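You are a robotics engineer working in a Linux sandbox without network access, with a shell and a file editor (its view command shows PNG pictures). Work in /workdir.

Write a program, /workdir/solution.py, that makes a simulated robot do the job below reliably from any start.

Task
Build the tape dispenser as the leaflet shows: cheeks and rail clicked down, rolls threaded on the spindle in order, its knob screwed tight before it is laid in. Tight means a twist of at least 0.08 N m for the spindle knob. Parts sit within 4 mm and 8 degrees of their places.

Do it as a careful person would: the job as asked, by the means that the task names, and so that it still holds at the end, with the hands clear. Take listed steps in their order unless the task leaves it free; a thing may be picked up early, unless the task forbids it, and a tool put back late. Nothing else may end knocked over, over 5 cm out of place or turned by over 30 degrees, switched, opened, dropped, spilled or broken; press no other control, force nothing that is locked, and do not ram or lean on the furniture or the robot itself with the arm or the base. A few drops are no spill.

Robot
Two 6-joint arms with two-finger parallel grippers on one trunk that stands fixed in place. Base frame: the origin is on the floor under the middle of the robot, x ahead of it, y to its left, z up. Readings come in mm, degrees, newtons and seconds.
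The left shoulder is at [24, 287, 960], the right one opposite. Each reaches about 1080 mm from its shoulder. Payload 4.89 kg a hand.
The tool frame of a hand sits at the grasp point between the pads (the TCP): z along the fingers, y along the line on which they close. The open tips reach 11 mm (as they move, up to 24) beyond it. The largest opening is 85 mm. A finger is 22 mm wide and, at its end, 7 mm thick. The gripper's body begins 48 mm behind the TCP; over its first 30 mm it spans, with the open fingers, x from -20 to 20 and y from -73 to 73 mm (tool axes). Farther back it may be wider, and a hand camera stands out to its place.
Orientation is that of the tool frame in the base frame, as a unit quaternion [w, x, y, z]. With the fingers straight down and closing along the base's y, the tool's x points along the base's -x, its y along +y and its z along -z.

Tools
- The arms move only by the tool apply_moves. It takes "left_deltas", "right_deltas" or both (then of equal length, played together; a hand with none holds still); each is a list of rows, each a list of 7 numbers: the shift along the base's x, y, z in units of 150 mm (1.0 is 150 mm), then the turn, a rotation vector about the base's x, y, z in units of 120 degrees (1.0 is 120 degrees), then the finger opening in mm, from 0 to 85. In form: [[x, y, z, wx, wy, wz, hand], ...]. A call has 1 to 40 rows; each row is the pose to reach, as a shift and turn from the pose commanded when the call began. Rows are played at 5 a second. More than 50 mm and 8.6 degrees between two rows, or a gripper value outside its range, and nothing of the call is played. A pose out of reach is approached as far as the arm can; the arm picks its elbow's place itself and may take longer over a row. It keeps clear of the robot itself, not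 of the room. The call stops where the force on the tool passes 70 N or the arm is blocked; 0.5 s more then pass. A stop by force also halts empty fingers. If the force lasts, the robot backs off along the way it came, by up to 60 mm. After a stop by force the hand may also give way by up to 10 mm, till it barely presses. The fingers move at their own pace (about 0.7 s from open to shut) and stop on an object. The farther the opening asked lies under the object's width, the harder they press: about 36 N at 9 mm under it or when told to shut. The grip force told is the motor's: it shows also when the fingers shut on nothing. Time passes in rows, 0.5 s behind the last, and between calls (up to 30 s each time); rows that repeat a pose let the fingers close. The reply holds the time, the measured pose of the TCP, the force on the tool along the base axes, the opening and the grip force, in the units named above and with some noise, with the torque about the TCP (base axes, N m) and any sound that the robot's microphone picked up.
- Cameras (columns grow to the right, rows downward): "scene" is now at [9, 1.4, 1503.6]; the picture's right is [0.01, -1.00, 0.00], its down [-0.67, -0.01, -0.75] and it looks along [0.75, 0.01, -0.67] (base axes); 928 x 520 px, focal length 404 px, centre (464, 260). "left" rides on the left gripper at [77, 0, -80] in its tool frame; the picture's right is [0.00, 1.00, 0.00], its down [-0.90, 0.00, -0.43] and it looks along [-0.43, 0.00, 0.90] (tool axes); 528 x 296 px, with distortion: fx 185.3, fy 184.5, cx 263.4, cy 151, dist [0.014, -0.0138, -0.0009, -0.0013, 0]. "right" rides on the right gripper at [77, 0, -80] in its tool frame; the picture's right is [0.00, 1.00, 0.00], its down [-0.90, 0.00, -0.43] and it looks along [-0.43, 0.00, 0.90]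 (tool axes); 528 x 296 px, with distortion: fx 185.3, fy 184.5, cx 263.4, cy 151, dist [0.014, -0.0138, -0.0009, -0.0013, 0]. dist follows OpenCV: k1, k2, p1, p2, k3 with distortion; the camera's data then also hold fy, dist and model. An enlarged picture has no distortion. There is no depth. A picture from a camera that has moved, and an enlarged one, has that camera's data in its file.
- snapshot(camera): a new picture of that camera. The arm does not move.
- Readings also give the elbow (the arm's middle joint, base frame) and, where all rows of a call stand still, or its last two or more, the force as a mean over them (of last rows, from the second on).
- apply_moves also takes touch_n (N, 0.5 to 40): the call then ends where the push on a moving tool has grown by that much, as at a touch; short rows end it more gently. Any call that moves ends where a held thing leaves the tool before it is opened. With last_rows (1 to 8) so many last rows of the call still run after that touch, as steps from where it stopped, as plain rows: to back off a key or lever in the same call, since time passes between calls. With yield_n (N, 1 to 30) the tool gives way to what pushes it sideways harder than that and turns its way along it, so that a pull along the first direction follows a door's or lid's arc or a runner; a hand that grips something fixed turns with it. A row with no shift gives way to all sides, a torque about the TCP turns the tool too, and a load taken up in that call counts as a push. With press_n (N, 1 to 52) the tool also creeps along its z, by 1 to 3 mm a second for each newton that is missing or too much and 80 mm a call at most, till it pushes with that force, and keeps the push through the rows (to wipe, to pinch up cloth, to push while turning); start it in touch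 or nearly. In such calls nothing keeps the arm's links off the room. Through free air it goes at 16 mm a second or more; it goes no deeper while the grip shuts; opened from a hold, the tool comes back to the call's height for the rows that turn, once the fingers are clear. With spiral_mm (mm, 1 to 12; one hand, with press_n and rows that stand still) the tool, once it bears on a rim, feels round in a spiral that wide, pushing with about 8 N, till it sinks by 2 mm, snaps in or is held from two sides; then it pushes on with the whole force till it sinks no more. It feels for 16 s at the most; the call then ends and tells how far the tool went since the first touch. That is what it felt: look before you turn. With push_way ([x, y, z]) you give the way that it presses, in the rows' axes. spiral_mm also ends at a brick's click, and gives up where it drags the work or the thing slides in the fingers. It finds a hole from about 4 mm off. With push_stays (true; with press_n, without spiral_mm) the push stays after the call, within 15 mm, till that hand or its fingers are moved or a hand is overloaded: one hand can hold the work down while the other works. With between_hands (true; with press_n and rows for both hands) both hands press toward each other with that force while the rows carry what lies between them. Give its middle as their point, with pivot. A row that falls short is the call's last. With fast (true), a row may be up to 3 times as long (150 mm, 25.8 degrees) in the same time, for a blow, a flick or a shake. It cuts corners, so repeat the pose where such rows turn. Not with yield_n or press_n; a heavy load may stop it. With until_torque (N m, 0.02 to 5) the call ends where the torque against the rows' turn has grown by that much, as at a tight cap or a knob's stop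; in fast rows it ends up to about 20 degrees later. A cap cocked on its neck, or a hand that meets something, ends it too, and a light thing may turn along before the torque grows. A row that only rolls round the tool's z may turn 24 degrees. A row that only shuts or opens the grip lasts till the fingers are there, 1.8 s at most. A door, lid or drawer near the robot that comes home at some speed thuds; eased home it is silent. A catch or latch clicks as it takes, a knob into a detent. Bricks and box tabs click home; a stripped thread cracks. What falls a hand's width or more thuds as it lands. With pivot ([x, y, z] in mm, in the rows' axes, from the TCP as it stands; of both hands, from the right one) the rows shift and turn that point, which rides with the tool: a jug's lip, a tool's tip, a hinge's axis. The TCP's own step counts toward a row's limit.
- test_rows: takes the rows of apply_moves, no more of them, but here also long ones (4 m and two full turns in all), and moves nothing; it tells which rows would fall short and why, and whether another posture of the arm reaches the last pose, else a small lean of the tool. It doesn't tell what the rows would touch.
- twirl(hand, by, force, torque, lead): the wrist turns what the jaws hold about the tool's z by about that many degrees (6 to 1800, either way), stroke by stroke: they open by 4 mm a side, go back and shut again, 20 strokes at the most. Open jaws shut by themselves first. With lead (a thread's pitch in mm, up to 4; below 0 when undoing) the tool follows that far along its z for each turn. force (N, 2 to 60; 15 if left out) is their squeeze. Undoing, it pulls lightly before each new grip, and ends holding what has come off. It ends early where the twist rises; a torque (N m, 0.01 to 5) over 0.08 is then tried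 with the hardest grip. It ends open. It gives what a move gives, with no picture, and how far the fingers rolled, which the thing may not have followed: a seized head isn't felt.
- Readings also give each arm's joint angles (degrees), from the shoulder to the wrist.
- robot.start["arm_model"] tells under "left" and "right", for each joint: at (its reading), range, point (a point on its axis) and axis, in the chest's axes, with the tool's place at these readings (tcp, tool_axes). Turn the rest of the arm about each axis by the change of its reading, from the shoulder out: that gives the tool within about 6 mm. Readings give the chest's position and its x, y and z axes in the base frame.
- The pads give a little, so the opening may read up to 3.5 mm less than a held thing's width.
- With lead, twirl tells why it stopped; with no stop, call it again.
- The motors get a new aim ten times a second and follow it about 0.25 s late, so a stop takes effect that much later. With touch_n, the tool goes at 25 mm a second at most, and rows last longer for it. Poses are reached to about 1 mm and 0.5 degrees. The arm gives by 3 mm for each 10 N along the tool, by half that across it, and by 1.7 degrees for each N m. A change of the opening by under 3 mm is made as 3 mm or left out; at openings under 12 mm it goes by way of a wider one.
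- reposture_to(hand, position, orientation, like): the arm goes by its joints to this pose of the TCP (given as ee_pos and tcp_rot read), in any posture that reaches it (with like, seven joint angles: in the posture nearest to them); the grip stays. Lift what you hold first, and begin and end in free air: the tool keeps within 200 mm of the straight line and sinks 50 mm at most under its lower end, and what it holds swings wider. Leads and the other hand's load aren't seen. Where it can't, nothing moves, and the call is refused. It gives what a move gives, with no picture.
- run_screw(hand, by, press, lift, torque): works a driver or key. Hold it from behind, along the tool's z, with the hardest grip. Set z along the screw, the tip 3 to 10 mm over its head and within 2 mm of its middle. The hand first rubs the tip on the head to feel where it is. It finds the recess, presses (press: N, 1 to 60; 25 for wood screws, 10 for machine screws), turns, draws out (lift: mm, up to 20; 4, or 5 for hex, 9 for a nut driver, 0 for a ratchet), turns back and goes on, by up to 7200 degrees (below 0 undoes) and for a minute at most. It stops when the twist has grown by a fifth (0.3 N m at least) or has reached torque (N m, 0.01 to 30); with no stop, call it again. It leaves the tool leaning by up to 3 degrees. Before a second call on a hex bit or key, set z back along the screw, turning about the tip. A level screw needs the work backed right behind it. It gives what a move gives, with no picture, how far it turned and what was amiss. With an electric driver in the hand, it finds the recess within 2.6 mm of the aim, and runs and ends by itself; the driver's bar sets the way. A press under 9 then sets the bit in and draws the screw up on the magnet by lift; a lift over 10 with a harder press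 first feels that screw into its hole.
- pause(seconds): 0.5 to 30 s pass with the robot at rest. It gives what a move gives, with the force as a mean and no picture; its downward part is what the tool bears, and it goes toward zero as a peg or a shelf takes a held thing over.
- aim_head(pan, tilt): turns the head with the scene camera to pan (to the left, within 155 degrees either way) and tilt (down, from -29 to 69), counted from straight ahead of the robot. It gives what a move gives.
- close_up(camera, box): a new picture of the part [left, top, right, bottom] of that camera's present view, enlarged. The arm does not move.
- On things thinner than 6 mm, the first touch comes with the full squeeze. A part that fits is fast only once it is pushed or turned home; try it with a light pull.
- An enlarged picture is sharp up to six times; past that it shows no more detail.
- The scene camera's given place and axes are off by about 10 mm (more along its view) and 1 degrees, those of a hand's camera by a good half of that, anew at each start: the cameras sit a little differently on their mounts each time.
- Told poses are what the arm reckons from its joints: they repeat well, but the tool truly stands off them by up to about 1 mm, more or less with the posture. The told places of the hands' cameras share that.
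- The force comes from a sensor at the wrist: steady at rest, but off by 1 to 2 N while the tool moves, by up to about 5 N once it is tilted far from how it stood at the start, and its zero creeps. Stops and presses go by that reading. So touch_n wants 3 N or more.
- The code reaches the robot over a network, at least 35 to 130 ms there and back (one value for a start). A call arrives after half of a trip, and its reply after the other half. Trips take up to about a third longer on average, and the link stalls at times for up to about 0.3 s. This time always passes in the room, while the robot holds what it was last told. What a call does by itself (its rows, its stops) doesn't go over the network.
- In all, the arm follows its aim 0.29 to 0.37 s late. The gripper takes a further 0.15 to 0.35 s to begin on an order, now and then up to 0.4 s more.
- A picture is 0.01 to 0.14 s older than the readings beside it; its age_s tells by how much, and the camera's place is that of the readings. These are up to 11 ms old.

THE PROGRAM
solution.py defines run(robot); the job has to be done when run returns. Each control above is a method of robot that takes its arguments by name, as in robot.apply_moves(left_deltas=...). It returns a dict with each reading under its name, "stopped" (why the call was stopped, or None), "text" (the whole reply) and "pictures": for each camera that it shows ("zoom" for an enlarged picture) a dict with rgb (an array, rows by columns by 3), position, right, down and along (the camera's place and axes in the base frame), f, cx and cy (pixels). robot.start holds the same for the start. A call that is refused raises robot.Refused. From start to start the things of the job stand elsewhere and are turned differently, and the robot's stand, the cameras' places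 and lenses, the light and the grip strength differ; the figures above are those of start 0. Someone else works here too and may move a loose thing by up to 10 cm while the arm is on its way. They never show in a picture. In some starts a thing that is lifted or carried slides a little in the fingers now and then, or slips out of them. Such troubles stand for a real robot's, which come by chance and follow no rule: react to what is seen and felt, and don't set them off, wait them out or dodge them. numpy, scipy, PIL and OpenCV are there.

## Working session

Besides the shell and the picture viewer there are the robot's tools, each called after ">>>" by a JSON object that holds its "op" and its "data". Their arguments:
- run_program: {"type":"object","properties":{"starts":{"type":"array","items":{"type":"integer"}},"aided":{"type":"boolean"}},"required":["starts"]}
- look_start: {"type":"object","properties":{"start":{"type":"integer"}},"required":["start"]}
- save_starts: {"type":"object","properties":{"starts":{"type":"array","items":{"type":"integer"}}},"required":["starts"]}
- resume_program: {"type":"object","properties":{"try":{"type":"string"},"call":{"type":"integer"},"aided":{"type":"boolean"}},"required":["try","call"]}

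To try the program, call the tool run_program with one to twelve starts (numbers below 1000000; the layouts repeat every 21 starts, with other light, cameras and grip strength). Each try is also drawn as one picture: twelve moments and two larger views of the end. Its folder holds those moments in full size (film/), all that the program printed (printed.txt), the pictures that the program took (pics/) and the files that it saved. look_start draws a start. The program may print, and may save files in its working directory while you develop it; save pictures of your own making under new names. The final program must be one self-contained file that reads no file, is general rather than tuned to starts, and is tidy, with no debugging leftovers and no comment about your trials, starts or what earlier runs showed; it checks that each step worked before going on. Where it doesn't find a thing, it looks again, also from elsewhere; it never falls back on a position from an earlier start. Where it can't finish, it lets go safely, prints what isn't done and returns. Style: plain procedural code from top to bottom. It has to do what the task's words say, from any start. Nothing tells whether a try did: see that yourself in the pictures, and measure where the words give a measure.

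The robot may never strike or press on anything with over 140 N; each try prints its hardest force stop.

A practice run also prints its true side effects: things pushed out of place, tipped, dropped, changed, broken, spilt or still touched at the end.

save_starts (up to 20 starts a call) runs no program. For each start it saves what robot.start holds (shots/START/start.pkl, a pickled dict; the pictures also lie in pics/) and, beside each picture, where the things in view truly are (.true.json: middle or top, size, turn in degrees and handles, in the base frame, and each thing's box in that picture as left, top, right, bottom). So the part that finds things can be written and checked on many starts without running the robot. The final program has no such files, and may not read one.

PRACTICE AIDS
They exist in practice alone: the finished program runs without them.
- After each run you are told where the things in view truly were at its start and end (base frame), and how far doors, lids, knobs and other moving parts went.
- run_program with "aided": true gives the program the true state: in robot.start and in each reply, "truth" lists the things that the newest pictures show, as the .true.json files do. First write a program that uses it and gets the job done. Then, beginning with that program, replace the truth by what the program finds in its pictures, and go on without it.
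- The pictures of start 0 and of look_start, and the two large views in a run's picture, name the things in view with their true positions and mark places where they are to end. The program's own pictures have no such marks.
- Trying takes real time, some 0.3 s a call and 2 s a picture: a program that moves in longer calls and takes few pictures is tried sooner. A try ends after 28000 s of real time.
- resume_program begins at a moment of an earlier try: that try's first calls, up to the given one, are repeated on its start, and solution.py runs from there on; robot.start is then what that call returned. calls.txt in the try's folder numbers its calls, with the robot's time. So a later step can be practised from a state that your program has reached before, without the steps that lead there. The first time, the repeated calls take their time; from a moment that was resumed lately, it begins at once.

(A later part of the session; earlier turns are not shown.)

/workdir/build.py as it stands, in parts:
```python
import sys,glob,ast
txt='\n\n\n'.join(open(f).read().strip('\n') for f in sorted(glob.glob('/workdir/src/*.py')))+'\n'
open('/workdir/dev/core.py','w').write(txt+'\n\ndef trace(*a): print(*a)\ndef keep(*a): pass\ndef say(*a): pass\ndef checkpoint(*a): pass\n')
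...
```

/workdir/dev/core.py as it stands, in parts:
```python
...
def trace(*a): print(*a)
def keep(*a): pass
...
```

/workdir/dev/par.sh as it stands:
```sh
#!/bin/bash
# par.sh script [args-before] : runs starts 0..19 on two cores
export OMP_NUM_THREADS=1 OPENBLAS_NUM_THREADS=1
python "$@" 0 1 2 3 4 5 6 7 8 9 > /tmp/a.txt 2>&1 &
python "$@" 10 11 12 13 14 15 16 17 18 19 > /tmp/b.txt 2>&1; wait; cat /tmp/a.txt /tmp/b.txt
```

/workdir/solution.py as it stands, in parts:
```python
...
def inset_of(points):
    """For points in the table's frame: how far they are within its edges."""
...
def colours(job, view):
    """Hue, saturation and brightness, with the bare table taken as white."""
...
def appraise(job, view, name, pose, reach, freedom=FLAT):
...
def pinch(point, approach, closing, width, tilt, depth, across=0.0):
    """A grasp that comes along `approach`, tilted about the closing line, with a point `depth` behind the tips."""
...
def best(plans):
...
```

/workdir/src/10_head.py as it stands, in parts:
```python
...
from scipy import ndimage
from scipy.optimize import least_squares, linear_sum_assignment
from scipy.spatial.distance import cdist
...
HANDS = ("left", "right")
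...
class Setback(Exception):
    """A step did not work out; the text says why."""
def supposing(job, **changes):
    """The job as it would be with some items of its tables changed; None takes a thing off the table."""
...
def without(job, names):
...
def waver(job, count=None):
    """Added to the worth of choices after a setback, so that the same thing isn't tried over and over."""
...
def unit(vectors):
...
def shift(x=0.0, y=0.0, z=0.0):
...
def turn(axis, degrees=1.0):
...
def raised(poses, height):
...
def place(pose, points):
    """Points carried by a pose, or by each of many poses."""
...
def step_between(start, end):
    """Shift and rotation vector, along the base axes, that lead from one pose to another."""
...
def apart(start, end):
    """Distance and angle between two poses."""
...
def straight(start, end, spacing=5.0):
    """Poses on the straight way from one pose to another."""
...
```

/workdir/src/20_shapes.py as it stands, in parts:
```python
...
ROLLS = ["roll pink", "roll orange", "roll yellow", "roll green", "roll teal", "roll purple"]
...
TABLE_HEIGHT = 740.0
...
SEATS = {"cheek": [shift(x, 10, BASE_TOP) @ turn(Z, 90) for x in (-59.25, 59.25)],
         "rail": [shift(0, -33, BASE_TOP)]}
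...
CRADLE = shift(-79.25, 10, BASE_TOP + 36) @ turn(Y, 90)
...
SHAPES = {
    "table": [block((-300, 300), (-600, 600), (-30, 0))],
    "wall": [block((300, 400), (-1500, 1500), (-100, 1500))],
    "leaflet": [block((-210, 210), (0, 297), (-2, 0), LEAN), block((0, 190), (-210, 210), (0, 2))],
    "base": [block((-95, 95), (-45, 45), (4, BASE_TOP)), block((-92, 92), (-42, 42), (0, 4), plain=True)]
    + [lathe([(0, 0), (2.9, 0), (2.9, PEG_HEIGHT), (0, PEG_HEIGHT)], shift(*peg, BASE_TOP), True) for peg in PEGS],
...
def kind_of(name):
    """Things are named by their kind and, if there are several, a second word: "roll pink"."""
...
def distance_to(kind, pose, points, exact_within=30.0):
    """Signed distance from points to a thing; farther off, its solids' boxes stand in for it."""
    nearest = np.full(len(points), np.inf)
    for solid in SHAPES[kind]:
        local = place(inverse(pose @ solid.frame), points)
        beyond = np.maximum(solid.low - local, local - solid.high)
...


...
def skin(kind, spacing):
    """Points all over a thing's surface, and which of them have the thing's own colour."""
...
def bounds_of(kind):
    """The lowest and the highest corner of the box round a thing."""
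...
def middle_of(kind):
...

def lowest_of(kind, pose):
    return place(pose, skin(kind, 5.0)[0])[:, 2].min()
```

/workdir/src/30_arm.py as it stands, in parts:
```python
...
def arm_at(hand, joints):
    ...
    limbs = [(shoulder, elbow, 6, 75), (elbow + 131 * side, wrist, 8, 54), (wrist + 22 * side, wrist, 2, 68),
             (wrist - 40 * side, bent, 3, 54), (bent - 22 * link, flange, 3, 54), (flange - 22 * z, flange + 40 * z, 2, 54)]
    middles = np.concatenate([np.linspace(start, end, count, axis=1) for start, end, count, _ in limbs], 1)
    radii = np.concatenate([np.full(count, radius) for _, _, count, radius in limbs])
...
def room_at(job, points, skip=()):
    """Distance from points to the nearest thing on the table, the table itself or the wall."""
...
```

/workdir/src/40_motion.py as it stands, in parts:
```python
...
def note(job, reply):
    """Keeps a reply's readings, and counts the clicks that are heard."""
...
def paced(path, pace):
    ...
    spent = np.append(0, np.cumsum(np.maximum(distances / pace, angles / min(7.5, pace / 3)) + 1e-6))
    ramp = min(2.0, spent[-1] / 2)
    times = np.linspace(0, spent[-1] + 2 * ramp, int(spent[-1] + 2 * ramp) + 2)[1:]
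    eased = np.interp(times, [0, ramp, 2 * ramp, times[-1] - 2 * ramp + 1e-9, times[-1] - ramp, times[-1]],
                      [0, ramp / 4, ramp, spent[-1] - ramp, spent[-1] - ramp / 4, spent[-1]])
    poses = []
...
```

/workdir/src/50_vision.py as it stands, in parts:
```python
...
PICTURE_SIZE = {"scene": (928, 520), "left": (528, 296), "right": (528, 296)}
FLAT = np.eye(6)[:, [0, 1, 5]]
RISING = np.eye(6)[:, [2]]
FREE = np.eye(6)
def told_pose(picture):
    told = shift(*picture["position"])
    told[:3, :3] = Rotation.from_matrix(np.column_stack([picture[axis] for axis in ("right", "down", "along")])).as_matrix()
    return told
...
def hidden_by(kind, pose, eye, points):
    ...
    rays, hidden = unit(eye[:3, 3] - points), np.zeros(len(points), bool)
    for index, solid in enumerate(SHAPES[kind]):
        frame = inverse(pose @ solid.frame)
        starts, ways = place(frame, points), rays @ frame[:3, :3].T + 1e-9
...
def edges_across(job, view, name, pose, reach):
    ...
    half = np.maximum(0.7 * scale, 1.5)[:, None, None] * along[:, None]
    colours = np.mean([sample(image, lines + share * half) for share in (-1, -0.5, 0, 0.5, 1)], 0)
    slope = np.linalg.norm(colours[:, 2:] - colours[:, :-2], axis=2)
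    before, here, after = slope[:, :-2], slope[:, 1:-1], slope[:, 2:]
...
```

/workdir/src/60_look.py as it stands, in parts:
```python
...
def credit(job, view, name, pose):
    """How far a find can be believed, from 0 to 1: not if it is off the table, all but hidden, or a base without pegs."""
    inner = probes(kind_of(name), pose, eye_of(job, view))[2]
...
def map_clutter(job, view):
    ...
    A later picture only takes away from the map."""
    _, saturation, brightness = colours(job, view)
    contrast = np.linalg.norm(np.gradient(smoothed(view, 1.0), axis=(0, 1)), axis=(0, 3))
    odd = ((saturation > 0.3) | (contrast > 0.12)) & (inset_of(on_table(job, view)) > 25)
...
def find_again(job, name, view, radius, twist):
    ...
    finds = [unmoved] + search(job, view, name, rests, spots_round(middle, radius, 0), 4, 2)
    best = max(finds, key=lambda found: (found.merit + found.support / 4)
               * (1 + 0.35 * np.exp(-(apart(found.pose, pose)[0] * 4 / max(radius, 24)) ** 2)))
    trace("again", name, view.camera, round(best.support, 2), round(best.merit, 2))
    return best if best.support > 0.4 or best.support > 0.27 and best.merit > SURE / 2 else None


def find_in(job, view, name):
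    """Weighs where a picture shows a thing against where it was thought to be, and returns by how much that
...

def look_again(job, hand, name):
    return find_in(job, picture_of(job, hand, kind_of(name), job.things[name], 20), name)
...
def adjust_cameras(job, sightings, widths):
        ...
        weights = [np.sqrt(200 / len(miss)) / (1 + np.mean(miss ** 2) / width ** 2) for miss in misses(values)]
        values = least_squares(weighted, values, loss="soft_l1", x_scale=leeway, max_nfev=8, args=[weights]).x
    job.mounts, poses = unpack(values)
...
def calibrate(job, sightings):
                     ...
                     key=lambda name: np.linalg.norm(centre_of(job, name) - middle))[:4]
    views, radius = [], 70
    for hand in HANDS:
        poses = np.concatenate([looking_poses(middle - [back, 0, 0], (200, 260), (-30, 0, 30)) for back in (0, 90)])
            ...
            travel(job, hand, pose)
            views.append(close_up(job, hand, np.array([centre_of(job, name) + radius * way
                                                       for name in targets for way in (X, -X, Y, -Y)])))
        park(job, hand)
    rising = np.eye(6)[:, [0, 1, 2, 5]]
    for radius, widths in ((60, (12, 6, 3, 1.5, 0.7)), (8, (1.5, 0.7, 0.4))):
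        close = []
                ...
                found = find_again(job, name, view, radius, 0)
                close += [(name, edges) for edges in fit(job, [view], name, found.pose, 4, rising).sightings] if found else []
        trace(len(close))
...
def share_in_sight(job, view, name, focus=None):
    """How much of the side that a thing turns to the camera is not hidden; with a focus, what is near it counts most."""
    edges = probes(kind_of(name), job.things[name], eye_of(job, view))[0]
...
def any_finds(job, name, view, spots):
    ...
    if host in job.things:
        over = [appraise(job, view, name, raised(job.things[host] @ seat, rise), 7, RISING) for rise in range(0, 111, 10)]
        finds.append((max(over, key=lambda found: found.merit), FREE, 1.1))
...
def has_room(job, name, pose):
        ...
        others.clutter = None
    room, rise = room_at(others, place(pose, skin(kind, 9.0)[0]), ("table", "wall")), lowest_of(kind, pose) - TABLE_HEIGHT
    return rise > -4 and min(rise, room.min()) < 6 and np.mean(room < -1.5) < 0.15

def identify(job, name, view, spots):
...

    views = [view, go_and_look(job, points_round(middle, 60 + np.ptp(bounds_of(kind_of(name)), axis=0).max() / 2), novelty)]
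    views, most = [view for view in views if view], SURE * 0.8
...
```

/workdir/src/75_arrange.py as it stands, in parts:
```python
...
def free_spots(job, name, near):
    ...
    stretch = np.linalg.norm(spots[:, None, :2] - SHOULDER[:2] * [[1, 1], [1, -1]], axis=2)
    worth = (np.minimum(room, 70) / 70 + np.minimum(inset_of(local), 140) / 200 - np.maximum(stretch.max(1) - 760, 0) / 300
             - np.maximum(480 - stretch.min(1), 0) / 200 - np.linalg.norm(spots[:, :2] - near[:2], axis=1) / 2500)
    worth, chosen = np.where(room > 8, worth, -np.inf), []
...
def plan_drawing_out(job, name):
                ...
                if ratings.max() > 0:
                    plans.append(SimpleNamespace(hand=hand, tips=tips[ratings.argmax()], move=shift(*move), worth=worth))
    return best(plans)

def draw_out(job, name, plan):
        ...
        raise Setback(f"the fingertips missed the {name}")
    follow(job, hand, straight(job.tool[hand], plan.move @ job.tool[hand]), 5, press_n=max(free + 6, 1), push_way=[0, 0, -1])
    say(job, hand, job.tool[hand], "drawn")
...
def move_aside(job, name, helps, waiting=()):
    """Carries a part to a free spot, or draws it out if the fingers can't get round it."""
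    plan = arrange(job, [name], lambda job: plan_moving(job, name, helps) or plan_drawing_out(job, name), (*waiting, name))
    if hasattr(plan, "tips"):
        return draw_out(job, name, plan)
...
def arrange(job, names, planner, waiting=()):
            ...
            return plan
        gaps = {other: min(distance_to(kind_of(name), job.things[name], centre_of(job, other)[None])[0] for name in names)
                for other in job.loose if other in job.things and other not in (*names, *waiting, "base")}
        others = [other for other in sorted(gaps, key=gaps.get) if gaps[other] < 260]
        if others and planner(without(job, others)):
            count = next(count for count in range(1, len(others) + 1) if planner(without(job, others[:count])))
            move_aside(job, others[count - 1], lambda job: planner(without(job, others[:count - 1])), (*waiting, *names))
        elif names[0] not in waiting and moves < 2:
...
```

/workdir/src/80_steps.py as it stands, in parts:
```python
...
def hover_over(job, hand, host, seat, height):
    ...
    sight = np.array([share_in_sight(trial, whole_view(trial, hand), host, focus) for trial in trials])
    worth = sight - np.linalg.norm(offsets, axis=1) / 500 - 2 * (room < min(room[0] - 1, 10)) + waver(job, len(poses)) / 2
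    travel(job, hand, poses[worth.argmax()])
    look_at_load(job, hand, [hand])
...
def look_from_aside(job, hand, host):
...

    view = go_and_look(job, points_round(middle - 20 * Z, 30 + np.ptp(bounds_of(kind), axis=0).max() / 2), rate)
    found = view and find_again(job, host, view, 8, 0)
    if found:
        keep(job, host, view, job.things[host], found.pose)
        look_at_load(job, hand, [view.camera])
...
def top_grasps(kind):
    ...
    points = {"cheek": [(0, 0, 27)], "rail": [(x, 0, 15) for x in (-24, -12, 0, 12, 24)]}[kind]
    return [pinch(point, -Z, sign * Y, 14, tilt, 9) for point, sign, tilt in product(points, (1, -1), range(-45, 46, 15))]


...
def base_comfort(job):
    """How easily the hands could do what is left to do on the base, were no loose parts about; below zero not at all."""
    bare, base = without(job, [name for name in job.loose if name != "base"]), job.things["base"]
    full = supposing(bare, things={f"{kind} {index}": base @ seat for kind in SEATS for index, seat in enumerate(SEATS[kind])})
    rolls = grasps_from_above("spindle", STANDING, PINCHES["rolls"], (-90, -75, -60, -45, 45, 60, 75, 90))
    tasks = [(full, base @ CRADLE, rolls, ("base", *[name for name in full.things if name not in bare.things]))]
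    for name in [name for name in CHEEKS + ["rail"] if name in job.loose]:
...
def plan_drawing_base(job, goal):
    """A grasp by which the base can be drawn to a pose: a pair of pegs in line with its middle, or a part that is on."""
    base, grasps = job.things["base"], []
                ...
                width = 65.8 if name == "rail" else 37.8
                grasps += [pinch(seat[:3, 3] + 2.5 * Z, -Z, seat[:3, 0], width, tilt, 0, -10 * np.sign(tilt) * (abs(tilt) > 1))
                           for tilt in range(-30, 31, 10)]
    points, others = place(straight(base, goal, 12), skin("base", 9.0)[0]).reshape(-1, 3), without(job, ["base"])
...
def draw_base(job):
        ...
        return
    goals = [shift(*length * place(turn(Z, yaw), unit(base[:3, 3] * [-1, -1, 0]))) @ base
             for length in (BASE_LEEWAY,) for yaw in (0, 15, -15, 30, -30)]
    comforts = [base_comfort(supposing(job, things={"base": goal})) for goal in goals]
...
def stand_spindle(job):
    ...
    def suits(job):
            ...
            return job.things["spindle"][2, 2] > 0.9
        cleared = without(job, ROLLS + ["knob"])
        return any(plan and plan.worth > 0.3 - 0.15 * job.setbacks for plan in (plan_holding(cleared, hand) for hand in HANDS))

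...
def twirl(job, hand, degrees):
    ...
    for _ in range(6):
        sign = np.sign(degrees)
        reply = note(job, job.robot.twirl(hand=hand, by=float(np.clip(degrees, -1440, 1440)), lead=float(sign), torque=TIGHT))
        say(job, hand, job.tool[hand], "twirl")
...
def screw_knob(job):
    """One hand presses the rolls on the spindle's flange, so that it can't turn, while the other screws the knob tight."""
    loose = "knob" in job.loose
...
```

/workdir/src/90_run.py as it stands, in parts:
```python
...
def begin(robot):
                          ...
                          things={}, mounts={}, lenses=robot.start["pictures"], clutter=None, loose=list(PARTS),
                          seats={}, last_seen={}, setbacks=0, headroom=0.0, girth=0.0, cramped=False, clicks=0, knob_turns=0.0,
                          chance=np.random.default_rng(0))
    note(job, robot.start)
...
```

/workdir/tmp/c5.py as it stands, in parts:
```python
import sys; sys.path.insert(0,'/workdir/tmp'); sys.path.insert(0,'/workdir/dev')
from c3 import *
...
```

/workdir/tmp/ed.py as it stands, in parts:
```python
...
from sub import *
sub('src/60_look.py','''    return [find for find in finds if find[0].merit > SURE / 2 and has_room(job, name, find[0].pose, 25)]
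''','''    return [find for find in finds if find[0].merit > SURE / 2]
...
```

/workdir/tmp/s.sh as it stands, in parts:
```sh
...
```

```bash
cd /workdir && cat > tmp/p1.py <<'E'
import sys; sys.path.insert(0,'/workdir/tmp')
from sub import *
sub('src/10_head.py','least_squares, linear_sum_assignment','least_squares')
sub('src/30_arm.py','''             (wrist - 40 * side, bent, 3, 54), (bent - 22 * link, flange, 3, 54), (flange - 22 * z, flange + 40 * z, 2, 54)]''',
'''             (wrist - 40 * side, bent, 3, 54), (bent - 22 * link, flange, 3, 54),
             (flange - 22 * z, flange + 40 * z, 2, 54)]''')
sub('src/40_motion.py','''    ramp = min(2.0, spent[-1] / 2)
    times = np.linspace(0, spent[-1] + 2 * ramp, int(spent[-1] + 2 * ramp) + 2)[1:]
    eased = np.interp(times, [0, ramp, 2 * ramp, times[-1] - 2 * ramp + 1e-9, times[-1] - ramp, times[-1]],
                      [0, ramp / 4, ramp, spent[-1] - ramp, spent[-1] - ramp / 4, spent[-1]])''',
'''    slow = min(2.0, spent[-1] / 2)
    times = np.linspace(0, spent[-1] + 2 * slow, int(spent[-1] + 2 * slow) + 2)[1:]
    eased = np.interp(times, [0, slow, 2 * slow, times[-1] - 2 * slow + 1e-9, times[-1] - slow, times[-1]],
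                      [0, slow / 4, slow, spent[-1] - slow, spent[-1] - slow / 4, spent[-1]])''')
sub('src/50_vision.py','''    told = shift(*picture["position"])
    told[:3, :3] = Rotation.from_matrix(np.column_stack([picture[axis] for axis in ("right", "down", "along")])).as_matrix()''',
'''    told, axes = shift(*picture["position"]), np.column_stack([picture[axis] for axis in ("right", "down", "along")])
    told[:3, :3] = Rotation.from_matrix(axes).as_matrix()''')
sub('src/50_vision.py','for index, solid in enumerate(SHAPES[kind]):\n        frame','for solid in SHAPES[kind]:\n        frame')
sub('src/50_vision.py','''    colours = np.mean([sample(image, lines + share * half) for share in (-1, -0.5, 0, 0.5, 1)], 0)
    slope = np.linalg.norm(colours[:, 2:] - colours[:, :-2], axis=2)''','''    shades = np.mean([sample(image, lines + share * half) for share in (-1, -0.5, 0, 0.5, 1)], 0)
    slope = np.linalg.norm(shades[:, 2:] - shades[:, :-2], axis=2)''')
L='src/60_look.py'
sub(L,'''"""How far a find can be believed, from 0 to 1: not if it is off the table, all but hidden, or a base without pegs."""''',
'''"""How far a find is believed, from 0 to 1: not if it is off the table, all but hidden, or a base without pegs."""''')
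sub(L,'_, saturation, brightness = colours(job, view)\n    contrast','saturation = colours(job, view)[1]\n    contrast')
sub(L,'''    best = max(finds, key=lambda found: (found.merit + found.support / 4)
               * (1 + 0.35 * np.exp(-(apart(found.pose, pose)[0] * 4 / max(radius, 24)) ** 2)))
    trace("again", name, view.camera, round(best.support, 2), round(best.merit, 2))
    return best if best.support > 0.4 or best.support > 0.27 and best.merit > SURE / 2 else None''',
'''    found = max(finds, key=lambda find: (find.merit + find.support / 4)
                * (1 + 0.35 * np.exp(-(apart(find.pose, pose)[0] * 4 / max(radius, 24)) ** 2)))
    trace("again", name, view.camera, round(found.support, 2), round(found.merit, 2))
    return found if found.support > 0.4 or found.support > 0.27 and found.merit > SURE / 2 else None''')
cut(L,'def find_in(job, view, name):','def look_again(','''def blended(job, view, name, seen):
    """Weighs the pose in which a picture shows a thing against the one that it was thought to have.
    A picture tells little along its line of sight, and the less, the flatter it looks."""
    pose, before = job.things[name], centre_of(job, name)
    ray = unit(before - eye_of(job, view)[:3, 3])
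    ways = unit([ray * [1, 1, 0], np.cross(Z, ray)])
    move = ways @ (place(seen, middle_of(kind_of(name))) - before)
    blur = 0.5 / np.array([max(abs(ray[2]), 0.15), 1]) ** 3
    doubt = 2 * (1 + (np.sum(move ** 2 / (2 + blur)) / 8) ** 2)
    shares = doubt / (doubt + blur)
    spin = turn(step_between(pose, seen)[1], shares.mean())
    trace("look", name, np.round(move, 1), np.round(shares, 2))
    return shift(*before + (shares * move) @ ways) @ spin @ shift(*-before) @ pose


def find_in(job, view, name):
    """Corrects a thing's place by a picture, and returns by how much. After a big jump it is searched for anew."""
    pose, before = job.things[name], centre_of(job, name)
    is_round = SHAPES[kind_of(name)][0].round and abs(pose[2, 2]) > 0.9
    found = find_again(job, name, view, 24, 0 if is_round else 5)
    keep(job, name, view, pose, found.pose if found else pose)
    if found:
        job.things[name] = blended(job, view, name, found.pose)
    moved = np.linalg.norm(centre_of(job, name) - before)
    if not found or moved > 19:
        job.last_seen[name] = centre_of(job, name)
        raise Setback(f"the {name} is not where it was")
    return moved


''')
sub(L,'''    views, radius = [], 70
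''','''    marks = np.array([centre_of(job, name) + 70 * way for name in targets for way in (X, -X, Y, -Y)])
    views = []
''')
sub(L,'''            views.append(close_up(job, hand, np.array([centre_of(job, name) + radius * way
                                                       for name in targets for way in (X, -X, Y, -Y)])))''','''            views.append(close_up(job, hand, marks))''')
sub(L,'''    rising = np.eye(6)[:, [0, 1, 2, 5]]
''','')
sub(L,'''                close += [(name, edges) for edges in fit(job, [view], name, found.pose, 4, rising).sightings] if found else []''',
'''                if found:
                    close += [(name, edges) for edges in fit(job, [view], name, found.pose, 4, UPRIGHT).sightings]''')
sub('src/50_vision.py','''FLAT = np.eye(6)[:, [0, 1, 5]]
''','''# the shifts and turns that a fit may make
FLAT = np.eye(6)[:, [0, 1, 5]]
UPRIGHT = np.eye(6)[:, [0, 1, 2, 5]]
''')
sub(L,'''"""How much of the side that a thing turns to the camera is not hidden; with a focus, what is near it counts most."""''',
'''"""How much of the side that a thing turns to the camera is not hidden. What is near a focus counts most."""''')
sub(L,'''        over = [appraise(job, view, name, raised(job.things[host] @ seat, rise), 7, RISING) for rise in range(0, 111, 10)]''',
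'''        poses = [raised(job.things[host] @ seat, rise) for rise in range(0, 111, 10)]
        over = [appraise(job, view, name, pose, 7, RISING) for pose in poses]''')
sub(L,'''    room, rise = room_at(others, place(pose, skin(kind, 9.0)[0]), ("table", "wall")), lowest_of(kind, pose) - TABLE_HEIGHT
''','''    room = room_at(others, place(pose, skin(kind, 9.0)[0]), ("table", "wall"))
    rise = lowest_of(kind, pose) - TABLE_HEIGHT
''')
sub(L,'''    views = [view, go_and_look(job, points_round(middle, 60 + np.ptp(bounds_of(kind_of(name)), axis=0).max() / 2), novelty)]''',
'''    views = [view, go_and_look(job, points_round(middle, 60 + size_of(kind_of(name)) / 2), novelty)]''')
sub('src/20_shapes.py','''def lowest_of(kind, pose):''','''def size_of(kind):
    return np.ptp(bounds_of(kind), axis=0).max()


def lowest_of(kind, pose):''')
import re,glob
for f in glob.glob('/workdir/src/*.py'):
    t=open(f).read()
    if '20_shapes' in f: continue
    t=t.replace('np.ptp(bounds_of(kind), axis=0).max()','size_of(kind)').replace('np.ptp(bounds_of(kind_of(name)), axis=0).max()','size_of(kind_of(name))')
    open(f,'w').write(t)
A='src/75_arrange.py'
sub(A,'''    worth = (np.minimum(room, 70) / 70 + np.minimum(inset_of(local), 140) / 200 - np.maximum(stretch.max(1) - 760, 0) / 300
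             - np.maximum(480 - stretch.min(1), 0) / 200 - np.linalg.norm(spots[:, :2] - near[:2], axis=1) / 2500)''',
'''    worth = np.minimum(room, 70) / 70 + np.minimum(inset_of(local), 140) / 200
    worth -= np.maximum(stretch.max(1) - 760, 0) / 300 + np.maximum(480 - stretch.min(1), 0) / 200
    worth -= np.linalg.norm(spots[:, :2] - near[:2], axis=1) / 2500''')
sub(A,'''                    plans.append(SimpleNamespace(hand=hand, tips=tips[ratings.argmax()], move=shift(*move), worth=worth))''',
'''                    plans.append(SimpleNamespace(hand=hand, tips=tips[ratings.argmax()], move=shift(*move),
                                                 worth=worth))''')
sub(A,'''    follow(job, hand, straight(job.tool[hand], plan.move @ job.tool[hand]), 5, press_n=max(free + 6, 1), push_way=[0, 0, -1])''',
'''    way = straight(job.tool[hand], plan.move @ job.tool[hand])
    follow(job, hand, way, 5, press_n=max(free + 6, 1), push_way=[0, 0, -1])''')
sub(A,'''    plan = arrange(job, [name], lambda job: plan_moving(job, name, helps) or plan_drawing_out(job, name), (*waiting, name))''',
'''    plan = arrange(job, [name], lambda job: plan_moving(job, name, helps) or plan_drawing_out(job, name),
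                   (*waiting, name))''')
sub(A,'''        gaps = {other: min(distance_to(kind_of(name), job.things[name], centre_of(job, other)[None])[0] for name in names)
''','''        gaps = {other: min(distance_to(kind_of(name), job.things[name], centre_of(job, other)[None])[0]
                           for name in names)
''')
sub(A,'''            count = next(count for count in range(1, len(others) + 1) if planner(without(job, others[:count])))
            move_aside(job, others[count - 1], lambda job: planner(without(job, others[:count - 1])), (*waiting, *names))''',
'''            last = next(index for index in range(len(others)) if planner(without(job, others[:index + 1])))
            move_aside(job, others[last], lambda job: planner(without(job, others[:last])), (*waiting, *names))''')
S='src/80_steps.py'
sub(S,'''    worth = sight - np.linalg.norm(offsets, axis=1) / 500 - 2 * (room < min(room[0] - 1, 10)) + waver(job, len(poses)) / 2
    travel(job, hand, poses[worth.argmax()])''','''    worth = sight - np.linalg.norm(offsets, axis=1) / 500 - 2 * (room < min(room[0] - 1, 10))
    travel(job, hand, poses[np.argmax(worth + waver(job, len(poses)) / 2)])''')
sub(S,'''    return [pinch(point, -Z, sign * Y, 14, tilt, 9) for point, sign, tilt in product(points, (1, -1), range(-45, 46, 15))]''',
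'''    return [pinch(point, -Z, sign * Y, 14, tilt, 9)
            for point, sign, tilt in product(points, (1, -1), range(-45, 46, 15))]''')
sub(S,'''"""How easily the hands could do what is left to do on the base, were no loose parts about; below zero not at all."""''',
'''"""How easily the hands could do the work on the base, were no loose parts about; below zero not at all."""''')
sub(S,'''    full = supposing(bare, things={f"{kind} {index}": base @ seat for kind in SEATS for index, seat in enumerate(SEATS[kind])})
''','''    mounted = {f"{kind} {index}": base @ seat for kind in SEATS for index, seat in enumerate(SEATS[kind])}
''')
sub(S,'''    tasks = [(full, base @ CRADLE, rolls, ("base", *[name for name in full.things if name not in bare.things]))]''',
'''    tasks = [(supposing(bare, things=mounted), base @ CRADLE, rolls, ("base", *mounted))]''')
sub(S,'''"""A grasp by which the base can be drawn to a pose: a pair of pegs in line with its middle, or a part that is on."""''',
'''"""A grasp by which the base can be drawn to a pose: two pegs in line with its middle, or a part that is on."""''')
sub(S,'''                grasps += [pinch(seat[:3, 3] + 2.5 * Z, -Z, seat[:3, 0], width, tilt, 0, -10 * np.sign(tilt) * (abs(tilt) > 1))
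''','''                grasps += [pinch(seat[:3, 3] + 2.5 * Z, -Z, seat[:3, 0], width, tilt, 0, -10 * np.sign(tilt))
''')
sub(S,'''    goals = [shift(*length * place(turn(Z, yaw), unit(base[:3, 3] * [-1, -1, 0]))) @ base
             for length in (BASE_LEEWAY,) for yaw in (0, 15, -15, 30, -30)]''','''    nearer = BASE_LEEWAY * unit(base[:3, 3] * [-1, -1, 0])
    goals = [shift(*place(turn(Z, yaw), nearer)) @ base for yaw in (0, 15, -15, 30, -30)]''')
sub(S,'''        cleared = without(job, ROLLS + ["knob"])
        return any(plan and plan.worth > 0.3 - 0.15 * job.setbacks for plan in (plan_holding(cleared, hand) for hand in HANDS))''',
'''        plans = (plan_holding(without(job, ROLLS + ["knob"]), hand) for hand in HANDS)
        return any(plan and plan.worth > 0.3 - 0.15 * job.setbacks for plan in plans)''')
sub(S,'''        sign = np.sign(degrees)
        reply = note(job, job.robot.twirl(hand=hand, by=float(np.clip(degrees, -1440, 1440)), lead=float(sign), torque=TIGHT))''',
'''        sign, stretch = float(np.sign(degrees)), float(np.clip(degrees, -1440, 1440))
        reply = note(job, job.robot.twirl(hand=hand, by=stretch, lead=sign, torque=TIGHT))''')
sub(S,'''"""One hand presses the rolls on the spindle's flange, so that it can't turn, while the other screws the knob tight."""''',
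'''"""One hand presses the rolls on the spindle's flange to keep it still, while the other screws the knob tight."""''')
sub('src/90_run.py','''                          seats={}, last_seen={}, setbacks=0, headroom=0.0, girth=0.0, cramped=False, clicks=0, knob_turns=0.0,
                          chance=np.random.default_rng(0))''','''                          seats={}, last_seen={}, setbacks=0, headroom=0.0, girth=0.0, cramped=False, clicks=0,
                          knob_turns=0.0, chance=np.random.default_rng(0))''')
E
cat tmp/sub.py; cp -r src tmp/src_bak_036; python tmp/p1.py && python build.py && python tmp/lint.py; sed -n '/^def find_in/,/^def check_on/p' solution.py
```

```text
def sub(p,a,b):
    s=open('/workdir/'+p).read(); assert a in s,(p,a); open('/workdir/'+p,'w').write(s.replace(a,b))
def cut(p,a,b,new):
    s=open('/workdir/'+p).read(); i=s.index(a); j=s.index(b,i) if b else len(s); open('/workdir/'+p,'w').write(s[:i]+new+s[j:])
2348 lines
unused in colour_merit tally
def find_in(job, view, name):
    """Corrects a thing's place by a picture, and returns by how much. After a big jump it is searched for anew."""
    pose, before = job.things[name], centre_of(job, name)
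    is_round = SHAPES[kind_of(name)][0].round and abs(pose[2, 2]) > 0.9
    found = find_again(job, name, view, 24, 0 if is_round else 5)
    if found:
        job.things[name] = blended(job, view, name, found.pose)
    moved = np.linalg.norm(centre_of(job, name) - before)
    if not found or moved > 19:
        job.last_seen[name] = centre_of(job, name)
        raise Setback(f"the {name} is not where it was")
    return moved


def look_again(job, hand, name):
    return find_in(job, picture_of(job, hand, kind_of(name), job.things[name], 20), name)


def check_on(job, name):
```

```bash
cd /workdir && python build.py exp/dump.py && timeout 560 dev/par.sh dev/dry.py 2>&1 | tail -24 | cut -c1-160
```

```text
2467 lines
    OK 21 s cpu 453 s | 
12
    OK 22 s cpu 458 s | two R 15 -0.11 | rail R 30 -0.39 | lay in R -45 0.48
13
    move aside knob right 30 [464.  45. 740.] [0. 0. 1.]
    OK 26 s cpu 481 s | one R 0 0.31
14
    OK 22 s cpu 450 s | 
15
    OK 20 s cpu 458 s | two R -30 0.12 | lay in R -45 0.49
16
    drag base left 0 65.8 [-42.  -5.]
    move aside spindle left 0 [687. 190. 740.] [0. 0. 1.]
    move aside knob right 0 [787. -70. 740.] [0. 0. 1.]
    OK 30 s cpu 520 s | two L -30 -0.12
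17
    move aside roll green right 0 [ 917. -200.  740.] [0. 0. 1.]
    drag base right -20 65.8 [-42.   2.]
    OK 23 s cpu 490 s | 
18
    move aside spindle left 0 [394. 130. 740.] [0. 0. 1.]
    OK 27 s cpu 443 s | rail R -45 0.39 | orange R 52 0.48 | knob L -66 0.47
19
    OK 25 s cpu 443 s | knob R -73 0.42
```

>>> {"op": "run_program", "data": {"starts": [37,106,109,117,122,124]}}

```text
start 37: the program ran to its end; ended at 1066 s after 373 calls; force stops 0; side effects: none; picture: runs/037_start37/film.png
truly, at the start (base frame, mm): dispenser base middle [901.0, 101.0, 755.0], turned -93.0 degrees; tape spindle middle [762.0, 146.0, 809.0], turned 107.0 degrees; pink tape roll middle [778.0, -74.0, 747.0], turned -11.0 degrees; orange tape roll middle [676.0, -41.0, 747.0], turned -59.0 degrees; yellow tape roll middle [931.0, -152.0, 747.0], turned 74.0 degrees; green tape roll middle [776.0, 59.0, 747.0], turned 44.0 degrees; teal tape roll middle [674.0, 50.0, 747.0], turned 167.0 degrees; purple tape roll middle [924.0, -68.0, 747.0], turned -158.0 degrees; dispenser cheek middle [919.0, 262.0, 747.0], turned 159.0 degrees; dispenser cheek middle [820.0, 248.0, 747.0], turned 168.0 degrees; tape rail middle [741.0, 344.0, 747.0], turned -72.0 degrees; spindle knob middle [847.0, -167.0, 756.0], turned 93.0 degrees; green ink cartridge middle [705.0, 450.0, 775.0], turned 180.0 degrees; red pen barrel middle [755.0, 450.0, 805.0], turned 180.0 degrees; red ink cartridge middle [705.0, 500.0, 775.0], turned 180.0 degrees; blue pen barrel middle [755.0, 500.0, 805.0], turned 180.0 degrees
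truly, at the end (base frame, mm): dispenser base middle [859.0, 96.0, 755.0], turned -93.0 degrees; tape spindle middle [870.0, 106.0, 797.0], turned 176.0 degrees; pink tape roll middle [871.0, 134.0, 796.0], turned 177.0 degrees; orange tape roll middle [871.0, 119.0, 796.0], turned 177.0 degrees; yellow tape roll middle [869.0, 104.0, 796.0], turned 176.0 degrees; green tape roll middle [869.0, 89.0, 796.0], turned 177.0 degrees; teal tape roll middle [867.0, 71.0, 796.0], turned -4.0 degrees; purple tape roll middle [867.0, 56.0, 796.0], turned -4.0 degrees; dispenser cheek middle [872.0, 155.0, 787.0], turned -93.0 degrees; dispenser cheek middle [866.0, 37.0, 787.0], turned 87.0 degrees; tape rail middle [826.0, 98.0, 773.0], turned 87.0 degrees; spindle knob middle [865.0, 32.0, 797.0], turned -3.0 degrees
The tape dispenser is built.

start 106: the program ran to its end; ended at 1088 s after 370 calls; force stops 0; side effects: none; picture: runs/037_start106/film.png
truly, at the start (base frame, mm): dispenser base middle [803.0, -88.0, 755.0], turned -177.0 degrees; tape spindle middle [669.0, 133.0, 809.0], turned 91.0 degrees; pink tape roll middle [1075.0, -371.0, 747.0], turned 62.0 degrees; orange tape roll middle [722.0, 12.0, 747.0], turned 148.0 degrees; yellow tape roll middle [913.0, -206.0, 747.0], turned 4.0 degrees; green tape roll middle [748.0, -208.0, 747.0], turned -80.0 degrees; teal tape roll middle [838.0, -247.0, 747.0], turned -91.0 degrees; purple tape roll middle [745.0, -295.0, 747.0], turned -4.0 degrees; dispenser cheek middle [815.0, 131.0, 747.0], turned 132.0 degrees; dispenser cheek middle [922.0, 21.0, 747.0], turned -141.0 degrees; tape rail middle [735.0, 133.0, 747.0], turned 100.0 degrees; spindle knob middle [797.0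, 51.0, 756.0], turned 112.0 degrees; red pen barrel middle [755.0, 250.0, 805.0], turned 180.0 degrees; blue pen barrel middle [755.0, 300.0, 805.0], turned 180.0 degrees; green ink cartridge middle [705.0, 250.0, 775.0], turned -180.0 degrees; red ink cartridge middle [705.0, 300.0, 775.0], turned -180.0 degrees
truly, at the end (base frame, mm): dispenser base middle [802.0, -89.0, 755.0], turned -177.0 degrees; tape spindle middle [814.0, -99.0, 797.0], turned 93.0 degrees; pink tape roll middle [842.0, -97.0, 796.0], turned 93.0 degrees; orange tape roll middle [827.0, -98.0, 796.0], turned -87.0 degrees; yellow tape roll middle [810.0, -99.0, 796.0], turned 93.0 degrees; green tape roll middle [795.0, -99.0, 796.0], turned -87.0 degrees; teal tape roll middle [779.0, -101.0, 796.0], turned 94.0 degrees; purple tape roll middle [764.0, -101.0, 796.0], turned 93.0 degrees; dispenser cheek middle [862.0, -96.0, 787.0], turned 3.0 degrees; dispenser cheek middle [744.0, -102.0, 787.0], turned 3.0 degrees; tape rail middle [801.0, -56.0, 773.0], turned -177.0 degrees; spindle knob middle [740.0, -103.0, 797.0], turned -87.0 degrees; blue ink cartridge middle [705.0, 350.0, 775.0], turned -180.0 degrees
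Setback: the roll pink is not where it was.
The tape dispenser is built.

start 109: the program ran to its end; ended at 535 s after 186 calls; force stops 0; side effects: none; picture: runs/037_start109/film.png
truly, at the start (base frame, mm): dispenser base middle [863.0, 118.0, 755.0], turned -90.0 degrees; tape spindle middle [834.0, 276.0, 809.0], turned -180.0 degrees; pink tape roll middle [875.0, -154.0, 747.0], turned 85.0 degrees; orange tape roll middle [740.0, 47.0, 747.0], turned -75.0 degrees; yellow tape roll middle [907.0, -62.0, 747.0], turned -139.0 degrees; green tape roll middle [824.0, -20.0, 747.0], turned 171.0 degrees; teal tape roll middle [796.0, -118.0, 747.0], turned 54.0 degrees; purple tape roll middle [727.0, -31.0, 747.0], turned 42.0 degrees; dispenser cheek middle [920.0, 313.0, 747.0], turned -64.0 degrees; dispenser cheek middle [695.0, 133.0, 747.0], turned 157.0 degrees; tape rail middle [697.0, 210.0, 747.0], turned 164.0 degrees; spindle knob middle [837.0, 385.0, 756.0], turned 58.0 degrees; red pen barrel middle [755.0, 450.0, 805.0], turned 180.0 degrees; blue ink cartridge middle [705.0, 550.0, 775.0], turned 180.0 degrees; peg block middle [730.0, 500.0, 759.0], turned -90.0 degrees; green pen barrel middle [755.0, 550.0, 805.0], turned 180.0 degrees
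truly, at the end (base frame, mm): dispenser base middle [864.0, 118.0, 755.0], turned -90.0 degrees; tape spindle middle [834.0, 276.0, 809.0], turned -180.0 degrees; pink tape roll middle [875.0, -154.0, 747.0], turned 85.0 degrees; orange tape roll middle [740.0, 47.0, 747.0], turned -75.0 degrees; yellow tape roll middle [907.0, -62.0, 747.0], turned -139.0 degrees; green tape roll middle [824.0, -20.0, 747.0], turned 171.0 degrees; teal tape roll middle [796.0, -118.0, 747.0], turned 54.0 degrees; purple tape roll middle [727.0, -31.0, 747.0], turned 42.0 degrees; dispenser cheek middle [875.0, 143.0, 768.0], turned -151.0 degrees; dispenser cheek middle [874.0, 59.0, 787.0], turned 90.0 degrees; tape rail middle [697.0, 210.0, 747.0], turned 164.0 degrees; spindle knob middle [837.0, 385.0, 756.0], turned 58.0 degrees
Setback: the cheek two is not where it was.
Setback: there is no way to handle the cheek two.
Setback: there is no way to handle the cheek two.
Setback: there is no way to handle the cheek two.
Setback: there is no way to handle the cheek two.
Not done: click cheek two down, click rail down, thread roll pink on, thread roll orange on, thread roll yellow on, thread roll green on, thread roll teal on, thread roll purple on, screw the knob tight, lay the spindle in.

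start 117: the program ran to its end; ended at 1046 s after 361 calls; force stops 0; side effects: none; picture: runs/037_start117/film.png
truly, at the start (base frame, mm): dispenser base middle [900.0, 60.0, 755.0], turned -90.0 degrees; tape spindle middle [793.0, 36.0, 809.0], turned 77.0 degrees; pink tape roll middle [825.0, -189.0, 747.0], turned 172.0 degrees; orange tape roll middle [788.0, 114.0, 747.0], turned -163.0 degrees; yellow tape roll middle [1071.0, -214.0, 747.0], turned -162.0 degrees; green tape roll middle [696.0, -143.0, 747.0], turned -128.0 degrees; teal tape roll middle [676.0, 52.0, 747.0], turned -20.0 degrees; purple tape roll middle [902.0, -119.0, 747.0], turned -9.0 degrees; dispenser cheek middle [798.0, -54.0, 747.0], turned 150.0 degrees; dispenser cheek middle [689.0, 305.0, 747.0], turned -58.0 degrees; tape rail middle [882.0, 228.0, 747.0], turned 8.0 degrees; spindle knob middle [759.0, 189.0, 756.0], turned 170.0 degrees; red pen barrel middle [755.0, 400.0, 805.0], turned 180.0 degrees; green ink cartridge middle [705.0, 400.0, 775.0], turned 180.0 degrees; blue pen barrel middle [755.0, 450.0, 805.0], turned 180.0 degrees; red ink cartridge middle [705.0, 450.0, 775.0], turned 180.0 degrees
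truly, at the end (base frame, mm): dispenser base middle [899.0, 61.0, 755.0], turned -90.0 degrees; tape spindle middle [909.0, 71.0, 797.0], turned 180.0 degrees; pink tape roll middle [909.0, 100.0, 796.0], turned 0.0 degrees; orange tape roll middle [909.0, 85.0, 796.0], turned 0.0 degrees; yellow tape roll middle [910.0, 67.0, 796.0], turned 0.0 degrees; green tape roll middle [909.0, 52.0, 796.0], turned 0.0 degrees; teal tape roll middle [909.0, 37.0, 796.0], turned 180.0 degrees; purple tape roll middle [909.0, 22.0, 796.0], turned 180.0 degrees; dispenser cheek middle [909.0, 120.0, 787.0], turned 90.0 degrees; dispenser cheek middle [908.0, 2.0, 787.0], turned 90.0 degrees; tape rail middle [866.0, 61.0, 773.0], turned -90.0 degrees; spindle knob middle [909.0, -2.0, 797.0], turned 0.0 degrees
The tape dispenser is built.

start 122: the program ran to its end; ended at 1122 s after 396 calls; force stops 0; side effects: none; picture: runs/037_start122/film.png
truly, at the start (base frame, mm): dispenser base middle [950.0, -40.0, 755.0], turned -90.0 degrees; tape spindle middle [720.0, 10.0, 809.0], turned 49.0 degrees; pink tape roll middle [742.0, -67.0, 747.0], turned -150.0 degrees; orange tape roll middle [828.0, -170.0, 747.0], turned 134.0 degrees; yellow tape roll middle [955.0, -291.0, 747.0], turned -109.0 degrees; green tape roll middle [866.0, -67.0, 747.0], turned -85.0 degrees; teal tape roll middle [841.0, -285.0, 747.0], turned 69.0 degrees; purple tape roll middle [729.0, -253.0, 747.0], turned -87.0 degrees; dispenser cheek middle [904.0, 107.0, 747.0], turned 126.0 degrees; dispenser cheek middle [925.0, 216.0, 747.0], turned 73.0 degrees; tape rail middle [763.0, 130.0, 747.0], turned 74.0 degrees; spindle knob middle [802.0, 18.0,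 756.0], turned 25.0 degrees; red pen barrel middle [805.0, 300.0, 805.0], turned 180.0 degrees; green ink cartridge middle [755.0, 300.0, 775.0], turned 180.0 degrees; blue pen barrel middle [805.0, 350.0, 805.0], turned 180.0 degrees; red ink cartridge middle [755.0, 350.0, 775.0], turned 180.0 degrees
truly, at the end (base frame, mm): dispenser base middle [910.0, -50.0, 755.0], turned -90.0 degrees; tape spindle middle [920.0, -39.0, 797.0], turned 180.0 degrees; pink tape roll middle [920.0, -11.0, 796.0], turned 0.0 degrees; orange tape roll middle [920.0, -26.0, 796.0], turned 0.0 degrees; yellow tape roll middle [920.0, -44.0, 796.0], turned 0.0 degrees; green tape roll middle [920.0, -59.0, 796.0], turned -179.0 degrees; teal tape roll middle [920.0, -74.0, 796.0], turned 180.0 degrees; purple tape roll middle [920.0, -89.0, 796.0], turned -180.0 degrees; dispenser cheek middle [920.0, 9.0, 787.0], turned 90.0 degrees; dispenser cheek middle [920.0, -109.0, 787.0], turned 90.0 degrees; tape rail middle [877.0, -50.0, 773.0], turned 90.0 degrees; spindle knob middle [920.0, -113.0, 797.0], turned 180.0 degrees
Setback: the roll pink is not where it was.
The tape dispenser is built.

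start 124: the program ran to its end; ended at 999 s after 351 calls; force stops 0; side effects: none; picture: runs/037_start124/film.png
truly, at the start (base frame, mm): dispenser base middle [767.0, 10.0, 755.0], turned 36.0 degrees; tape spindle middle [628.0, -70.0, 809.0], turned 3.0 degrees; pink tape roll middle [524.0, -115.0, 747.0], turned -48.0 degrees; orange tape roll middle [404.0, -76.0, 747.0], turned -125.0 degrees; yellow tape roll middle [567.0, -225.0, 747.0], turned -136.0 degrees; green tape roll middle [482.0, -19.0, 747.0], turned -139.0 degrees; teal tape roll middle [597.0, 116.0, 747.0], turned -45.0 degrees; purple tape roll middle [622.0, -167.0, 747.0], turned -95.0 degrees; dispenser cheek middle [590.0, 14.0, 747.0], turned -172.0 degrees; dispenser cheek middle [669.0, 193.0, 747.0], turned 142.0 degrees; tape rail middle [678.0, 88.0, 747.0], turned 66.0 degrees; spindle knob middle [560.0, -30.0, 756.0], turned 54.0 degrees; green ink cartridge middle [817.0, 315.0, 775.0], turned 135.0 degrees; red pen barrel middle [852.0, 279.0, 805.0], turned 135.0 degrees; red ink cartridge middle [852.0, 350.0, 775.0], turned 135.0 degrees; leaflet middle [844.0, -194.0, 873.0], turned -135.0 degrees
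truly, at the end (base frame, mm): dispenser base middle [768.0, 9.0, 755.0], turned 36.0 degrees; tape spindle middle [754.0, 11.0, 797.0], turned 126.0 degrees; pink tape roll middle [732.0, -6.0, 796.0], turned 153.0 degrees; orange tape roll middle [744.0, 3.0, 796.0], turned -54.0 degrees; yellow tape roll middle [758.0, 14.0, 796.0], turned -54.0 degrees; green tape roll middle [770.0, 23.0, 796.0], turned -54.0 degrees; teal tape roll middle [782.0, 32.0, 796.0], turned 127.0 degrees; purple tape roll middle [794.0, 40.0, 796.0], turned -54.0 degrees; dispenser cheek middle [715.0, -17.0, 787.0], turned -144.0 degrees; dispenser cheek middle [810.0, 52.0, 787.0], turned -143.0 degrees; tape rail middle [788.0, -17.0, 773.0], turned 36.0 degrees; spindle knob middle [814.0, 55.0, 797.0], turned 126.0 degrees
Setback: the knob is not where it was.
The tape dispenser is built.
```

```bash
cd /workdir && tmp/s.sh 037_start109 22 12 | head -70; ls runs/037_start109 | tr '\n' ' ' | cut -c1-1500
```

```text
82 in hand cheek two left 0.43 54.0 [-1.7 -1.6  0.3  0.9]
84 touch True -0.2
87 cheek two left -45 0.55
90 look cheek two [-2.9  1.1] [0.66 0.82]
92 look cheek two [1.6 0.3] [0.45 0.8 ]
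99 in hand cheek two right left 0.42 54.0 [ 0.7  0.1 -0.4  0.9]
106 in hand cheek two left 0.63 14.0 [ 0.1  0.1 -0.2  0. ]
107 look base [ 2.  -0.9] [0.2 0.8]
111 touch True 11.2
112 press 11 F [1.9, 0.2, 11.5] gap 14.0 
112 pressed to 11.3
113 press 11 F [4.6, 1.0, 9.0] gap 14.0 the left tool went since the first touch: [0.1, -0.6, -0.4]
113 pressed to 10.7
116 in hand cheek two left 0.64 14.0 [-0.  -0.2 -0.3  0.1]
117 look base [-1.1  0.7] [0.19 0.8 ]
121 in hand cheek two right 0.32 14.0 [ 3.7 -1.3  3.3 -0.6]
121 aside [ 0.8 -1.4  0. ] [-1.  -0.  -5.1] 0.96
125 touch True 6.0
126 press 15 F [1.3, 0.5, 16.4] gap 14.0 
127 press 20 F [1.0, 0.6, 19.8] gap 14.0 
128 press 24 F [3.9, 1.0, 23.0] gap 14.0 
135 look base [ 0.8 -0.4] [0.21 0.8 ]
144 Setback the cheek two is not where it was < mount resists_pull reach_for look_again find_in
160 found cheek two [850. 137. 768.] 0.1
164 look cheek two [0.  0.1] [0.63 0.8 ]
164 Setback there is no way to handle the cheek two < mount set_on_pegs arrange move_aside arrange
171 look cheek two [ 0.4 -0.2] [0.75 0.8 ]
171 Setback there is no way to handle the cheek two < mount set_on_pegs arrange move_aside arrange
178 look cheek two [-0.   0.1] [0.65 0.8 ]
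178 Setback there is no way to handle the cheek two < mount set_on_pegs arrange move_aside arrange
185 look cheek two [-0.4  0.2] [0.41 0.8 ]
185 Setback there is no way to handle the cheek two < mount set_on_pegs arrange move_aside arrange
186 ===== end robot time 535.3 cpu 174
c26.pkl c32.pkl c69.pkl calls.txt end.pkl film film.png fit_0032.jpg fit_0038.jpg fit_0040.jpg fit_0046.jpg fit_0047.jpg fit_0054.jpg fit_0055.jpg fit_0069.jpg fit_0076.jpg fit_0078.jpg fit_0082.jpg fit_0090.jpg fit_0092.jpg fit_0098.jpg fit_0099.jpg fit_0106.jpg fit_0107.jpg fit_0116.jpg fit_0117.jpg fit_0120.jpg fit_0121.jpg fit_0135.jpg fit_0144.jpg fit_0153.jpg fit_0154.jpg fit_0158.jpg fit_0159.jpg fit_0164.jpg fit_0171.jpg fit_0178.jpg fit_0185.jpg pics printed.txt s144.pkl s164.pkl s171.pkl s178.pkl s185.pkl solution.py trace.txt v0032.pkl v0038.pkl v0040.pkl v0046.pkl v0047.pkl v0054.pkl v0055.pkl v0069.pkl v0076.pkl v0078.pkl v0082.pkl v0090.pkl v0092.pkl v0098.pkl v0099.pkl v0106.pkl v0107.pkl v0116.pkl v0117.pkl v0120.pkl v0121.pkl v0135.pkl v0144.pkl v0153.pkl v0154.pkl v0158.pkl v0159.pkl v0164.pkl v0171.pkl v0178.pkl v0185.pkl 
```

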